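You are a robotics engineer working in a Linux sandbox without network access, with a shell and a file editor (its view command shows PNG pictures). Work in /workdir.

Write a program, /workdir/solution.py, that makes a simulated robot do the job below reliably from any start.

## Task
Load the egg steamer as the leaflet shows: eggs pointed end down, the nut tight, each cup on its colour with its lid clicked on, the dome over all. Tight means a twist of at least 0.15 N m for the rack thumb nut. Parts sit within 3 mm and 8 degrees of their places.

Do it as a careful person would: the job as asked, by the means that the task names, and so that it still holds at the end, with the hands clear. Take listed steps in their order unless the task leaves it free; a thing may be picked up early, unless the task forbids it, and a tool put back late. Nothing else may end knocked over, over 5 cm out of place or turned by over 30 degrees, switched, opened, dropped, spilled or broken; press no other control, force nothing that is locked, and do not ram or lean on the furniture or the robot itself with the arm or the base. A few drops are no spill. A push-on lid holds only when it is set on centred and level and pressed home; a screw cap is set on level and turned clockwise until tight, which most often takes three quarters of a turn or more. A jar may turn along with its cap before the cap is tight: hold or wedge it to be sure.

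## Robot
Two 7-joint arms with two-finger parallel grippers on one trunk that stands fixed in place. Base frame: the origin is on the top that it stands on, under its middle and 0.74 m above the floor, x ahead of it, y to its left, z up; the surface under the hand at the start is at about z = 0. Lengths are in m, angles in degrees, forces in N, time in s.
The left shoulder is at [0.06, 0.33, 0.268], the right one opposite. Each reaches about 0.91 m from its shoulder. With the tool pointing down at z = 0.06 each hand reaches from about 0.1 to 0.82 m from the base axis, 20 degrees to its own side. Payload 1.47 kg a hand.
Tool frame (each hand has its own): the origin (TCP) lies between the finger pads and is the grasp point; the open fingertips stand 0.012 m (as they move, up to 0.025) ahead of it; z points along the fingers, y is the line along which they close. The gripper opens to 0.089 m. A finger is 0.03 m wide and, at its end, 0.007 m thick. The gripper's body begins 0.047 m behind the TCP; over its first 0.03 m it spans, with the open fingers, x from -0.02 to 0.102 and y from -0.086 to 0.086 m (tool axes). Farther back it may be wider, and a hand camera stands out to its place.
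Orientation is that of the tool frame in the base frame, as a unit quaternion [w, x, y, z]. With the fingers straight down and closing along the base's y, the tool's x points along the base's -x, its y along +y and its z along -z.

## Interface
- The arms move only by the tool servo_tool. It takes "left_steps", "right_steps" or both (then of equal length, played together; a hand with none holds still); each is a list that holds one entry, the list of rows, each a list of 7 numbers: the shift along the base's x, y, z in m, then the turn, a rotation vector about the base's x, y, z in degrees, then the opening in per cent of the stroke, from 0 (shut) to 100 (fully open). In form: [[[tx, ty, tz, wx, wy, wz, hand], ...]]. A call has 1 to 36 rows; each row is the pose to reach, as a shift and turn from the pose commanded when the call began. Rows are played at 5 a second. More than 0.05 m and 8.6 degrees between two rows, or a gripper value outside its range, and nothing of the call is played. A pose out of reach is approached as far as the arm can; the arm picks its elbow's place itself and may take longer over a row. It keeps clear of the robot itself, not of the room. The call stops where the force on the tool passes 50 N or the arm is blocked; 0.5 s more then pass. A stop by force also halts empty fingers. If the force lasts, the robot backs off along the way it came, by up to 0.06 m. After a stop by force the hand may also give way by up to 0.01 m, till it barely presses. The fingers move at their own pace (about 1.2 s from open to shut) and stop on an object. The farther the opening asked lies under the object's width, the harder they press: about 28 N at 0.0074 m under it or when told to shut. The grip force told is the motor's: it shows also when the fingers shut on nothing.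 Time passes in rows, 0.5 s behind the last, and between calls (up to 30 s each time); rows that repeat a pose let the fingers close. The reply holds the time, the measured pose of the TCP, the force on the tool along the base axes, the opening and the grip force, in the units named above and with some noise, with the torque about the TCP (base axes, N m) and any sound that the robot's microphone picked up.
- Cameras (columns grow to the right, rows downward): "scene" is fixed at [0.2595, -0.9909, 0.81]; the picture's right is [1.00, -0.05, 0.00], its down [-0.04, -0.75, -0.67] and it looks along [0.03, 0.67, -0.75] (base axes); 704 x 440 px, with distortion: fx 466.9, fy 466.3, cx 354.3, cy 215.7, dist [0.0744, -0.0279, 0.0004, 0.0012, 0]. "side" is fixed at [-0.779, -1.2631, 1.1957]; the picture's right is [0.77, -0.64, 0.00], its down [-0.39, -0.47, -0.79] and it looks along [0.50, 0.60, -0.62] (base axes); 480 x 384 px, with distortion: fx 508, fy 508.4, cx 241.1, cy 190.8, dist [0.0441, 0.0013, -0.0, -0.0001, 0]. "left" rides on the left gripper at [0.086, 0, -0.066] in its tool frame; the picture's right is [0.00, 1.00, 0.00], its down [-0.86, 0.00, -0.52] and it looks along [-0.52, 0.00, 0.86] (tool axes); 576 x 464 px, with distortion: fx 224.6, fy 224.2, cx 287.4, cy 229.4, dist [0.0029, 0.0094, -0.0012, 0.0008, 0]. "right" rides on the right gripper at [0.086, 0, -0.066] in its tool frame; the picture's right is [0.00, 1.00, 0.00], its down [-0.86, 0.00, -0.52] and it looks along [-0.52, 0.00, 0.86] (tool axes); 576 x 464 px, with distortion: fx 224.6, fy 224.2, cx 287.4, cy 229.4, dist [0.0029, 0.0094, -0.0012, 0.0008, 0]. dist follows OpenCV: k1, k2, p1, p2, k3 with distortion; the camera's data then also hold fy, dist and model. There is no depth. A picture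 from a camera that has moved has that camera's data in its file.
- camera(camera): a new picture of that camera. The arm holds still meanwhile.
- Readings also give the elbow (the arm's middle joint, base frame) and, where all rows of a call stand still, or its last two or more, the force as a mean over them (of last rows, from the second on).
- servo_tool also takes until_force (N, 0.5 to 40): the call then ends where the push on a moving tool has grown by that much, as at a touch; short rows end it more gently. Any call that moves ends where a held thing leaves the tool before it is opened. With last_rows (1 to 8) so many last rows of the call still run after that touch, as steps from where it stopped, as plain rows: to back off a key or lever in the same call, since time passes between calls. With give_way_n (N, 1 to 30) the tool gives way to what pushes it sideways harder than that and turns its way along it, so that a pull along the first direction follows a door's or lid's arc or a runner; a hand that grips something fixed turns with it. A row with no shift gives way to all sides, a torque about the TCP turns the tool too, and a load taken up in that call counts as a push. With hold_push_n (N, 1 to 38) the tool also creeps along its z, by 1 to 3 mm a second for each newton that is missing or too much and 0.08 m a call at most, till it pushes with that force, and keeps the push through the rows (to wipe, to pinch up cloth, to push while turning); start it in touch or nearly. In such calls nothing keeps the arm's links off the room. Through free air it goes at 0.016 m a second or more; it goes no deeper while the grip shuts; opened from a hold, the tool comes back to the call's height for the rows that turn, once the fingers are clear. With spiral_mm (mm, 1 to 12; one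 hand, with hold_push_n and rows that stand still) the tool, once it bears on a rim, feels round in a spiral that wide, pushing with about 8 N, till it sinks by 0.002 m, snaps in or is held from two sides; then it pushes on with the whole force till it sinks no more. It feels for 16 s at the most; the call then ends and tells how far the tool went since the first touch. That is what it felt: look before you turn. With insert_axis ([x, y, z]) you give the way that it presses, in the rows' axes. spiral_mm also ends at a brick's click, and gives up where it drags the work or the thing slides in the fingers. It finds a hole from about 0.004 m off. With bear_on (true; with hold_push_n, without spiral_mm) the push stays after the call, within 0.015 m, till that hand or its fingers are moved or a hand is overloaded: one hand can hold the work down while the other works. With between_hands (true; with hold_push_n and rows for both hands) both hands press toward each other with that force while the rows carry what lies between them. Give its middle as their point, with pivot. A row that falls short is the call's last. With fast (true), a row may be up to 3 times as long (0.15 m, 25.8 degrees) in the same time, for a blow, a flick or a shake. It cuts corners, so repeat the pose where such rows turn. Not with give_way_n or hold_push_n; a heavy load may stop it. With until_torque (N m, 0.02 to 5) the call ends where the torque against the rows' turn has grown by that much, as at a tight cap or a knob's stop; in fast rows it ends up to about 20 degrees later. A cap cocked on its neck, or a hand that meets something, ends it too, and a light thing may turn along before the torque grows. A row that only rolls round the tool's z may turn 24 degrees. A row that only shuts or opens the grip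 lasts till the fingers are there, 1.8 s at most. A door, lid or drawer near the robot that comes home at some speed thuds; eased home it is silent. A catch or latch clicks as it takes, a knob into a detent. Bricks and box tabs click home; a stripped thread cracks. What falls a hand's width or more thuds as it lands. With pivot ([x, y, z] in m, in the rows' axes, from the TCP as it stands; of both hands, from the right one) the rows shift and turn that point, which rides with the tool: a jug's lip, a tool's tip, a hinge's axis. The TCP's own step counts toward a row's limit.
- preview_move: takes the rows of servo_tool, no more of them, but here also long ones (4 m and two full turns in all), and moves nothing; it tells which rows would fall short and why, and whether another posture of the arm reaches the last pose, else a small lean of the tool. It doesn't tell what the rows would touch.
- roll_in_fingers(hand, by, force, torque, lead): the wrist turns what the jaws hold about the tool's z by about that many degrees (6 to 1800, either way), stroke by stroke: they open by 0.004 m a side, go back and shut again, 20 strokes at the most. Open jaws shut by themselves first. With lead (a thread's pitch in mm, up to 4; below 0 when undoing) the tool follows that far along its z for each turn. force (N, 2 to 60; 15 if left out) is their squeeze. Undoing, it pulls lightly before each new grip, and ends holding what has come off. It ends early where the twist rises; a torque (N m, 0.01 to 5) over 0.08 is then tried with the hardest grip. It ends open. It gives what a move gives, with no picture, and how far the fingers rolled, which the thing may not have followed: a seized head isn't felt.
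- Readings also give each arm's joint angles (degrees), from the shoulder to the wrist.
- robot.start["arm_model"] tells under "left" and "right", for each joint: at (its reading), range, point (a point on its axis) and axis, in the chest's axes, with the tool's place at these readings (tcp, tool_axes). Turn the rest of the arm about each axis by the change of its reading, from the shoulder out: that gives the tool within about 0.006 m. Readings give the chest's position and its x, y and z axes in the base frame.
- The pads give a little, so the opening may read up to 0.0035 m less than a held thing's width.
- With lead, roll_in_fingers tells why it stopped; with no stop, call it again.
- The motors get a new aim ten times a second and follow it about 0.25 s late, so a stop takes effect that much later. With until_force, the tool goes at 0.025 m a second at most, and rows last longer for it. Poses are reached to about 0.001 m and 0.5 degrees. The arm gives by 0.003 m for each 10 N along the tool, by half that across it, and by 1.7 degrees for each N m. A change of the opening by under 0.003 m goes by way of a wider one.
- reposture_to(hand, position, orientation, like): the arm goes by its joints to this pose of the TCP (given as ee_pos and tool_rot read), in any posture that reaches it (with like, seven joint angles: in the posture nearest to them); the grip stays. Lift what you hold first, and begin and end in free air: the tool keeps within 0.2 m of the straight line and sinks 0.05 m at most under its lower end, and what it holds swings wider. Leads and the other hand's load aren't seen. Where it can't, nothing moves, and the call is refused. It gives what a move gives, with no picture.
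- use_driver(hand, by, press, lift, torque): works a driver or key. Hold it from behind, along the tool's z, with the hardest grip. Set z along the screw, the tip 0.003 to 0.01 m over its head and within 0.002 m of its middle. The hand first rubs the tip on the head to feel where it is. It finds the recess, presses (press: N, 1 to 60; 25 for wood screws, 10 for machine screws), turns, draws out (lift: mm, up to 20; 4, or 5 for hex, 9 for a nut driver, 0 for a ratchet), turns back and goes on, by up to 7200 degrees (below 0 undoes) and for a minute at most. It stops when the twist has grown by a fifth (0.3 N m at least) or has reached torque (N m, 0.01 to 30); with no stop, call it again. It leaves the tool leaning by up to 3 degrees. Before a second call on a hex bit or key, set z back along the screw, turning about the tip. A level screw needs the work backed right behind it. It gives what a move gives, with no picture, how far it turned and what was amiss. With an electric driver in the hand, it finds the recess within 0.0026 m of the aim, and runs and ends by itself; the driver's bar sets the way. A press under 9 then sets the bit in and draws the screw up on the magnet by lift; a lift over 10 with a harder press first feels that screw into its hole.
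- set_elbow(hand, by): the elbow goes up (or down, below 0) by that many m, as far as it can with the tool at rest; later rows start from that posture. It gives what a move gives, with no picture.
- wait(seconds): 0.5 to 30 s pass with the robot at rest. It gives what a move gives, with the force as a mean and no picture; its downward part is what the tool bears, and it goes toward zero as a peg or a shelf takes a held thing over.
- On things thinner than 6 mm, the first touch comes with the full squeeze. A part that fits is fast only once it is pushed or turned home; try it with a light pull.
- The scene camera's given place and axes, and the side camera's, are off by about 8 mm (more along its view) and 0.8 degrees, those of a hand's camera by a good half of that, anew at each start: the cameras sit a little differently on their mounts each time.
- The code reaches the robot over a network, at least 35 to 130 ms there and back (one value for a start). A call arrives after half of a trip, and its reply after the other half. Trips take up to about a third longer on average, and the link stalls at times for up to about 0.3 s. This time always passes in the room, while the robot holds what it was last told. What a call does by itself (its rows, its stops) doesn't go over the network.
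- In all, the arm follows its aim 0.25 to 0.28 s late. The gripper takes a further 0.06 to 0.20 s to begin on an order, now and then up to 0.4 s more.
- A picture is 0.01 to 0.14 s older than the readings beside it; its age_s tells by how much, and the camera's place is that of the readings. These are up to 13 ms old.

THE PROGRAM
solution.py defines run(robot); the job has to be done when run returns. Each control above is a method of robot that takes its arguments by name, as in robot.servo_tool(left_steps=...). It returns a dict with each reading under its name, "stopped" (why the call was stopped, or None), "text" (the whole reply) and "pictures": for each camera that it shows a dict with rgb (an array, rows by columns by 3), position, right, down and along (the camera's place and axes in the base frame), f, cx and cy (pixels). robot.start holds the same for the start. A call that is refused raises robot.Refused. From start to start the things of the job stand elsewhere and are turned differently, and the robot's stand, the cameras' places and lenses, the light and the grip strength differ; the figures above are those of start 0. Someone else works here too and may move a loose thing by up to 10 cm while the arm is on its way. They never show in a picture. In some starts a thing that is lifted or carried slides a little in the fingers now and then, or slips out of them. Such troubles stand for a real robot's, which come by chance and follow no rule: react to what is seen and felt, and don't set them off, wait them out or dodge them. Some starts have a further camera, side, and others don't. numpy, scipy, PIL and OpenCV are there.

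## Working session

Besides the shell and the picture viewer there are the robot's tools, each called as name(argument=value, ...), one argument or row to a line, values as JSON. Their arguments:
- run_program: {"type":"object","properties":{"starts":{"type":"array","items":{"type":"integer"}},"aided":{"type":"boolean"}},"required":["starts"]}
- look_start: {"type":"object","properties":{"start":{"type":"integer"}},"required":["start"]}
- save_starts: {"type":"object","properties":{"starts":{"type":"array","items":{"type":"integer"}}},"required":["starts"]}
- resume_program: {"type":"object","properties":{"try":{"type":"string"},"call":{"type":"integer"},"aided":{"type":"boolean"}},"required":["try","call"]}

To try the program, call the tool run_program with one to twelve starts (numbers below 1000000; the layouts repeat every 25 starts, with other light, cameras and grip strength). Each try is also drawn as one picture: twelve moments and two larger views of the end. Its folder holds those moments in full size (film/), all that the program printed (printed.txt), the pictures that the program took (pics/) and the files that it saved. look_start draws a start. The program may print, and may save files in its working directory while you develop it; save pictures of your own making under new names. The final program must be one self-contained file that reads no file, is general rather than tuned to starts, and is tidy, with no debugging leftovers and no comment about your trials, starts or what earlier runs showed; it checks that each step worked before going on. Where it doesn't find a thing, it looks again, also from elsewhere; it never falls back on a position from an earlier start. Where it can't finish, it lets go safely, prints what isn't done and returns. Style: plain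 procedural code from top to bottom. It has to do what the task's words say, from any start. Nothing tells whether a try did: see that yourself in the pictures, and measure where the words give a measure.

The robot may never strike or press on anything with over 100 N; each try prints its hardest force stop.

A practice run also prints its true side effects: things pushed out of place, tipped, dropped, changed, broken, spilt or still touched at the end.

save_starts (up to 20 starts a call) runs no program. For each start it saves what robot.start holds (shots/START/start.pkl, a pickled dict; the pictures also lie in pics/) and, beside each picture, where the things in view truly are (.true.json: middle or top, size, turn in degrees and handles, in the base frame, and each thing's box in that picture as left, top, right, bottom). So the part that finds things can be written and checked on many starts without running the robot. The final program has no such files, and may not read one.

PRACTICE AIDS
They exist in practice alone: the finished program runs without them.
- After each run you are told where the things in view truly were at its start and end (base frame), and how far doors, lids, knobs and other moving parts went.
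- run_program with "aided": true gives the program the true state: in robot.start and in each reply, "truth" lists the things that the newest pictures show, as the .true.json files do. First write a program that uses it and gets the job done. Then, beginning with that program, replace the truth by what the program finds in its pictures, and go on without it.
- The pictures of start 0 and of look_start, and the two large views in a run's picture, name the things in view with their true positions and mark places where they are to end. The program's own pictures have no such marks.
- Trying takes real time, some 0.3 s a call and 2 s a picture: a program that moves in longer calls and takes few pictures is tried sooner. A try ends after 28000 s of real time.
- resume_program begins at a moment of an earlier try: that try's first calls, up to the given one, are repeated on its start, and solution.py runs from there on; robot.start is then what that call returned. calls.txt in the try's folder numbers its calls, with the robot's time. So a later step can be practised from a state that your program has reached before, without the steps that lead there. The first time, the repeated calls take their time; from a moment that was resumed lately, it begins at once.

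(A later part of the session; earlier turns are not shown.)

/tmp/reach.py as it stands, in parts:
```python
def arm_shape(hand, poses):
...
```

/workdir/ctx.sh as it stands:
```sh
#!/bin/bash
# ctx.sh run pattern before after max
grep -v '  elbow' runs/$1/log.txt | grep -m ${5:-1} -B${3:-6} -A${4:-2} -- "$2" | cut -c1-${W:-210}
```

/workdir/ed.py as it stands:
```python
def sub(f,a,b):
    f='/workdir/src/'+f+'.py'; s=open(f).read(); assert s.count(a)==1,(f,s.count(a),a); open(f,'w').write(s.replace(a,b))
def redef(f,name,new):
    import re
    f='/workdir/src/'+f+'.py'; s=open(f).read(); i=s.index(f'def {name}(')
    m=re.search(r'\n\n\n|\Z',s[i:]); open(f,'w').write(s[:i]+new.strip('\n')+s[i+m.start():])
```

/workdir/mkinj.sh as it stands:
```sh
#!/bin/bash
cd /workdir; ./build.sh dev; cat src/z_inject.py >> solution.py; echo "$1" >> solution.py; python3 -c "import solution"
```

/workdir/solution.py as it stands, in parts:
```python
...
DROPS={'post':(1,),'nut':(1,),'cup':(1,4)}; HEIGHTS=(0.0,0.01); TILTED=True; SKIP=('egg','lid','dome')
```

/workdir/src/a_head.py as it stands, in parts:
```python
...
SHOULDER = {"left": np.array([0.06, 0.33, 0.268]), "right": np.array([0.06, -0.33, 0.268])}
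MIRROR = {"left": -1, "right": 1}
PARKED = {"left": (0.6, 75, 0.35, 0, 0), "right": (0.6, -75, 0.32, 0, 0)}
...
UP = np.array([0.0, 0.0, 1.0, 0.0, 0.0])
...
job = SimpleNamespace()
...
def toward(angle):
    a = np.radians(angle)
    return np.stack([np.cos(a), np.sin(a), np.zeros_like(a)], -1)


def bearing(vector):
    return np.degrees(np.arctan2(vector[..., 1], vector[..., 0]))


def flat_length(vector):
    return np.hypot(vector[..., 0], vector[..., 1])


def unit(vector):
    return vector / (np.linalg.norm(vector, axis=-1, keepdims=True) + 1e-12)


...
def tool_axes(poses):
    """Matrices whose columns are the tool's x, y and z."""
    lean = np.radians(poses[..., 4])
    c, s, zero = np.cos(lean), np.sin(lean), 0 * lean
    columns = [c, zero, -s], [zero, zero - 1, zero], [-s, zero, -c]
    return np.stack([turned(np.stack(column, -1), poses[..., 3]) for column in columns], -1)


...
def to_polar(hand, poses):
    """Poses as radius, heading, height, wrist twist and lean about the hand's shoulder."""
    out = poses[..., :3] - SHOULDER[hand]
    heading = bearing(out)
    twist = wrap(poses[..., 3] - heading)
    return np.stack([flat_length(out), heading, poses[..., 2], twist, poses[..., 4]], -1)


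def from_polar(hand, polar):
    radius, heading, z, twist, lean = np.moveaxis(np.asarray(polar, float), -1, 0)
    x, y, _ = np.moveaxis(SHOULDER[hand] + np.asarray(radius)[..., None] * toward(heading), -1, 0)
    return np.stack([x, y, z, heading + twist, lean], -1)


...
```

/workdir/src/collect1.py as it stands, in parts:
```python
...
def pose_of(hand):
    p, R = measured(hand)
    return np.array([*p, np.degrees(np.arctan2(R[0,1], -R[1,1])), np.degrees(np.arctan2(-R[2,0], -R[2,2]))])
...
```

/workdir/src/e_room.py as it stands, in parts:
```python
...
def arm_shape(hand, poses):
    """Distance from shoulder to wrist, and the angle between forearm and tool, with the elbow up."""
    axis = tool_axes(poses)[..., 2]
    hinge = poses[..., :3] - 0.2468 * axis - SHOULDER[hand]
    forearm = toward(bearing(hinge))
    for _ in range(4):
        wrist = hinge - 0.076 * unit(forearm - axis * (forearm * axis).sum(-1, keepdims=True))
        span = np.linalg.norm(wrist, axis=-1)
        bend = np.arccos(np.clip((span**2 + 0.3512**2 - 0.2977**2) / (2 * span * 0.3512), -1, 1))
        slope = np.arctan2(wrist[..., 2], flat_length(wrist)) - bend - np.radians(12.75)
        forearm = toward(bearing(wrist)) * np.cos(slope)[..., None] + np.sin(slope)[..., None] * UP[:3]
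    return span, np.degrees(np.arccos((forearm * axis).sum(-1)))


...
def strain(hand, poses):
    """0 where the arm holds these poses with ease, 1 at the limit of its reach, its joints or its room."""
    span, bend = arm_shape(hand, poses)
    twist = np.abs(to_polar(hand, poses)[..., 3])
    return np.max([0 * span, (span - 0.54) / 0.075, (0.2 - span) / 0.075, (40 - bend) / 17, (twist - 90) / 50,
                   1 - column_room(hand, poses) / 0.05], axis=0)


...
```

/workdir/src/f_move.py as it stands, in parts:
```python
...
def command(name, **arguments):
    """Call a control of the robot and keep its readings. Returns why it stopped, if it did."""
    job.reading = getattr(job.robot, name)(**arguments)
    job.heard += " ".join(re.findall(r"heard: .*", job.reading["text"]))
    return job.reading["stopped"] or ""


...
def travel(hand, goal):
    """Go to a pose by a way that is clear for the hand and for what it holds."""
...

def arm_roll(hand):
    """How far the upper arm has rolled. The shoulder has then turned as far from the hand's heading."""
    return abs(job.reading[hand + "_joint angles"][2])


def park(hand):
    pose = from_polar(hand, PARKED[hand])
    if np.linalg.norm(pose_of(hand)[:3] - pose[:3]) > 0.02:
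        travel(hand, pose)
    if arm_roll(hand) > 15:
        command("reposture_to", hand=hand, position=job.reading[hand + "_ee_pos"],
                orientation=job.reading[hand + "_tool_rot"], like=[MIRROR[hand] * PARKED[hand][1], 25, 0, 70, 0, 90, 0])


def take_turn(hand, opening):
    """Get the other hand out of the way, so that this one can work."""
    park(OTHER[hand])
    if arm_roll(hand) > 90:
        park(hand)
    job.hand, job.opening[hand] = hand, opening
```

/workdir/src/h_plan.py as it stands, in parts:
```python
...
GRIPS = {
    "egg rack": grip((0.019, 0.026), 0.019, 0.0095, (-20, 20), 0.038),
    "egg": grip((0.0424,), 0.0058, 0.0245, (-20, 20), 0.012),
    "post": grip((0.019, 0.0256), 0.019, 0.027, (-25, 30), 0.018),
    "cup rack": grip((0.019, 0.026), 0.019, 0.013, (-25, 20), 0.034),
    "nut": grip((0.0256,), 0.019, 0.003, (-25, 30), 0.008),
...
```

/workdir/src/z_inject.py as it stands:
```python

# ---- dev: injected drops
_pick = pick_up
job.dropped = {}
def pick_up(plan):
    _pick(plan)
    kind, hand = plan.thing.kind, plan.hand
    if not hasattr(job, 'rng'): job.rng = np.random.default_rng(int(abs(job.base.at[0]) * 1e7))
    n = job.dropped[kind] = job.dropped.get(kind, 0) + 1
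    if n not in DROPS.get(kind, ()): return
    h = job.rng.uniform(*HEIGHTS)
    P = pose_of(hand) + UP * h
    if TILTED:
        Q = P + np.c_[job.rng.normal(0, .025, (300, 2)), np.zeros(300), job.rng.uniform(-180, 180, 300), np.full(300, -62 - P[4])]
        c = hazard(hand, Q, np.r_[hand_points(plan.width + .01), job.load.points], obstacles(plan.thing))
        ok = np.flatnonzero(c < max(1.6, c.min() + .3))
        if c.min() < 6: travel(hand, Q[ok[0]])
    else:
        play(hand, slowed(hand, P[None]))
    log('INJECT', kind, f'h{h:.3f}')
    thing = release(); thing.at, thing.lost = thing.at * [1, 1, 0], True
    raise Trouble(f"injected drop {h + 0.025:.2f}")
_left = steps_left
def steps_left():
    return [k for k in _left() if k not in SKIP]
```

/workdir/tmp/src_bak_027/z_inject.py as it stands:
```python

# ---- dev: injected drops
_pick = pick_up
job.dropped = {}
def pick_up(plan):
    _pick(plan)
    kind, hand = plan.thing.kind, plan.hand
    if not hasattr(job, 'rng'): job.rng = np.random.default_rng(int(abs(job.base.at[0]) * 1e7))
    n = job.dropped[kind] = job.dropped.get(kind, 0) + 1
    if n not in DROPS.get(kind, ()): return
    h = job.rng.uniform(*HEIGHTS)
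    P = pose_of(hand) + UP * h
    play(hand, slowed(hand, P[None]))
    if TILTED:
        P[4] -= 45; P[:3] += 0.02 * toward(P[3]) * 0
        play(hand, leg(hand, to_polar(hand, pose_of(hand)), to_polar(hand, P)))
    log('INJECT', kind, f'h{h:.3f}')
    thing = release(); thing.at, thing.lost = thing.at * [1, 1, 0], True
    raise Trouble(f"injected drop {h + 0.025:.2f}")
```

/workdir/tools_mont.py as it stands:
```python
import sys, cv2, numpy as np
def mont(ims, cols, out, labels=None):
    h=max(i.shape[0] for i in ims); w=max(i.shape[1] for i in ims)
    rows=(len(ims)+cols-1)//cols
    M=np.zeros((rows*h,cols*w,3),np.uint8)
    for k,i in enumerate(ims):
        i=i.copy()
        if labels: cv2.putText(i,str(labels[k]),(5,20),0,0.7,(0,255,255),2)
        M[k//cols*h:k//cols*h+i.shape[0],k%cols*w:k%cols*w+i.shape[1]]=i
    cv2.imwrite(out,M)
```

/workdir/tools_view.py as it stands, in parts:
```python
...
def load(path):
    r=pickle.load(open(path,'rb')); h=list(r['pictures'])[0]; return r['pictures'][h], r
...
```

run_program(
  starts=[60,62,64],
  aided=true,
)

```text
start 60: the program ran to its end; ended at 289 s after 109 calls; force stops 0; side effects: none; picture: runs/031_start60/film.png
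truly, at the start (base frame, m): egg steamer base middle [0.361, -0.162, 0.039], turned -81.0 degrees; egg rack middle [0.384, 0.084, 0.01], turned -76.0 degrees; brown egg middle [0.137, 0.054, 0.032], turned -89.0 degrees; brown egg middle [0.137, -0.004, 0.032], turned -89.0 degrees; brown egg middle [0.138, -0.062, 0.032], turned -89.0 degrees; brown egg middle [0.195, 0.055, 0.032], turned -89.0 degrees; brown egg middle [0.195, -0.003, 0.032], turned -89.0 degrees; brown egg middle [0.196, -0.061, 0.032], turned -89.0 degrees; tier post middle [0.271, 0.26, 0.041], turned -107.0 degrees; cup rack middle [0.406, 0.325, 0.01], turned -103.0 degrees; green egg bite cup middle [0.17, -0.24, 0.015], turned -75.0 degrees; orange egg bite cup middle [0.197, -0.352, 0.015], turned -125.0 degrees; green egg bite cup middle [0.344, -0.318, 0.015], turned -54.0 degrees; orange egg bite cup middle [0.34, -0.416, 0.015], turned -88.0 degrees; steamer dome middle [0.488, -0.386, 0.075], turned -96.0 degrees; rack thumb nut middle [0.22, 0.275, 0.009], turned -101.0 degrees
truly, at the end (base frame, m): egg steamer base middle [0.361, -0.162, 0.039], turned -81.0 degrees; egg rack middle [0.361, -0.162, 0.05], turned -80.0 degrees; brown egg middle [0.137, 0.054, 0.032], turned -89.0 degrees; brown egg middle [0.137, -0.004, 0.032], turned -89.0 degrees; brown egg middle [0.138, -0.062, 0.032], turned -89.0 degrees; brown egg middle [0.195, 0.055, 0.032], turned -89.0 degrees; brown egg middle [0.195, -0.003, 0.032], turned -89.0 degrees; brown egg middle [0.196, -0.061, 0.032], turned -89.0 degrees; tier post middle [0.276, 0.267, 0.01], turned 4.0 degrees; cup rack middle [0.406, 0.325, 0.01], turned -103.0 degrees; green egg bite cup middle [0.17, -0.24, 0.015], turned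 -75.0 degrees; orange egg bite cup middle [0.197, -0.352, 0.015], turned -125.0 degrees; green egg bite cup middle [0.344, -0.318, 0.015], turned -54.0 degrees; orange egg bite cup middle [0.34, -0.416, 0.015], turned -88.0 degrees; steamer dome middle [0.488, -0.386, 0.075], turned -96.0 degrees; rack thumb nut middle [0.22, 0.275, 0.009], turned -101.0 degrees
post: injected drop 0.03
post: the arm fell short of its aim
post: the arm fell short of its aim
post: the arm fell short of its aim
post: the arm fell short of its aim
post: the arm fell short of its aim
post: the arm fell short of its aim
parking: the arm fell short of its aim
Not done: post, cup rack, nut, cup, cup, cup, cup

start 62: the program ran to its end; ended at 444 s after 137 calls; force stops 0; side effects: none; picture: runs/031_start62/film.png
truly, at the start (base frame, m): egg steamer base middle [0.301, -0.259, 0.039], turned -101.0 degrees; egg rack middle [0.379, -0.029, 0.01], turned -87.0 degrees; brown egg middle [0.168, 0.047, 0.032], turned -112.0 degrees; brown egg middle [0.146, -0.007, 0.032], turned -112.0 degrees; brown egg middle [0.124, -0.06, 0.032], turned -112.0 degrees; brown egg middle [0.221, 0.026, 0.032], turned -112.0 degrees; brown egg middle [0.2, -0.028, 0.032], turned -112.0 degrees; brown egg middle [0.178, -0.082, 0.032], turned -112.0 degrees; tier post middle [0.187, 0.156, 0.041], turned -90.0 degrees; cup rack middle [0.397, 0.192, 0.01], turned -120.0 degrees; green egg bite cup middle [0.203, -0.423, 0.015], turned -93.0 degrees; orange egg bite cup middle [0.111, -0.421, 0.015], turned -61.0 degrees; green egg bite cup middle [0.312, -0.439, 0.015], turned -73.0 degrees; orange egg bite cup middle [0.182, -0.503, 0.015], turned -111.0 degrees; steamer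 dome middle [0.445, -0.502, 0.075], turned -88.0 degrees; rack thumb nut middle [0.242, 0.229, 0.009], turned -85.0 degrees
truly, at the end (base frame, m): egg steamer base middle [0.301, -0.259, 0.039], turned -101.0 degrees; egg rack middle [0.301, -0.259, 0.05], turned -101.0 degrees; brown egg middle [0.168, 0.047, 0.032], turned -112.0 degrees; brown egg middle [0.146, -0.007, 0.032], turned -112.0 degrees; brown egg middle [0.124, -0.06, 0.032], turned -112.0 degrees; brown egg middle [0.221, 0.026, 0.032], turned -112.0 degrees; brown egg middle [0.2, -0.028, 0.032], turned -112.0 degrees; brown egg middle [0.178, -0.082, 0.032], turned -112.0 degrees; tier post middle [0.14, 0.081, 0.012], turned -42.0 degrees; cup rack middle [0.397, 0.192, 0.01], turned -120.0 degrees; green egg bite cup middle [0.203, -0.423, 0.015], turned -93.0 degrees; orange egg bite cup middle [0.111, -0.421, 0.015], turned -61.0 degrees; green egg bite cup middle [0.312, -0.439, 0.015], turned -73.0 degrees; orange egg bite cup middle [0.182, -0.503, 0.015], turned -111.0 degrees; steamer dome middle [0.445, -0.502, 0.075], turned -88.0 degrees; rack thumb nut middle [0.242, 0.229, 0.009], turned -85.0 degrees
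post: injected drop 0.03
post: no hand can both take it and set it in
post: no hand can both take it and set it in
post: no hand can both take it and set it in
post: no hand can both take it and set it in
post: no hand can both take it and set it in
post: no hand can both take it and set it in
Not done: post, cup rack, nut, cup, cup, cup, cup

start 64: the program ran to its end; ended at 1190 s after 402 calls; force stops 0; side effects: none; picture: runs/031_start64/film.png
truly, at the start (base frame, m): egg steamer base middle [0.367, -0.27, 0.039], turned -94.0 degrees; egg rack middle [0.409, -0.07, 0.01], turned -93.0 degrees; brown egg middle [0.17, 0.083, 0.032], turned -109.0 degrees; brown egg middle [0.152, 0.028, 0.032], turned -109.0 degrees; brown egg middle [0.133, -0.027, 0.032], turned -109.0 degrees; brown egg middle [0.225, 0.064, 0.032], turned -109.0 degrees; brown egg middle [0.207, 0.01, 0.032], turned -109.0 degrees; brown egg middle [0.188, -0.045, 0.032], turned -109.0 degrees; tier post middle [0.208, 0.15, 0.041], turned -66.0 degrees; cup rack middle [0.417, 0.143, 0.01], turned -98.0 degrees; green egg bite cup middle [0.17, -0.398, 0.015], turned -93.0 degrees; orange egg bite cup middle [0.131, -0.484, 0.015], turned -75.0 degrees; green egg bite cup middle [0.266, -0.458, 0.015], turned -58.0 degrees; orange egg bite cup middle [0.371, -0.479, 0.015], turned -77.0 degrees; steamer dome middle [0.522, -0.501, 0.075], turned -75.0 degrees; rack thumb nut middle [0.18, 0.223, 0.009], turned -100.0 degrees
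truly, at the end (base frame, m): egg steamer base middle [0.367, -0.27, 0.039], turned -94.0 degrees; egg rack middle [0.367, -0.269, 0.05], turned -94.0 degrees; brown egg middle [0.17, 0.083, 0.032], turned -109.0 degrees; brown egg middle [0.152, 0.028, 0.032], turned -109.0 degrees; brown egg middle [0.133, -0.027, 0.032], turned -109.0 degrees; brown egg middle [0.225, 0.064, 0.032], turned -109.0 degrees; brown egg middle [0.207, 0.01, 0.032], turned -109.0 degrees; brown egg middle [0.188, -0.045, 0.032], turned -109.0 degrees; tier post middle [0.367, -0.27, 0.101], turned -97.0 degrees; cup rack middle [0.367, -0.27, 0.118], turned -98.0 degrees; green egg bite cup middle [0.398, -0.309, 0.127], turned -149.0 degrees; orange egg bite cup middle [0.328, -0.299, 0.127], turned -124.0 degrees; green egg bite cup middle [0.338, -0.232, 0.127], turned 149.0 degrees; orange egg bite cup middle [0.406, -0.241, 0.127], turned -60.0 degrees; steamer dome middle [0.522, -0.501, 0.075], turned -75.0 degrees; rack thumb nut middle [0.367, -0.27, 0.137], turned -28.0 degrees
post: injected drop 0.03
nut: injected drop 0.03
cup: injected drop 0.03
cup: injected drop 0.03
The steamer is loaded.
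```

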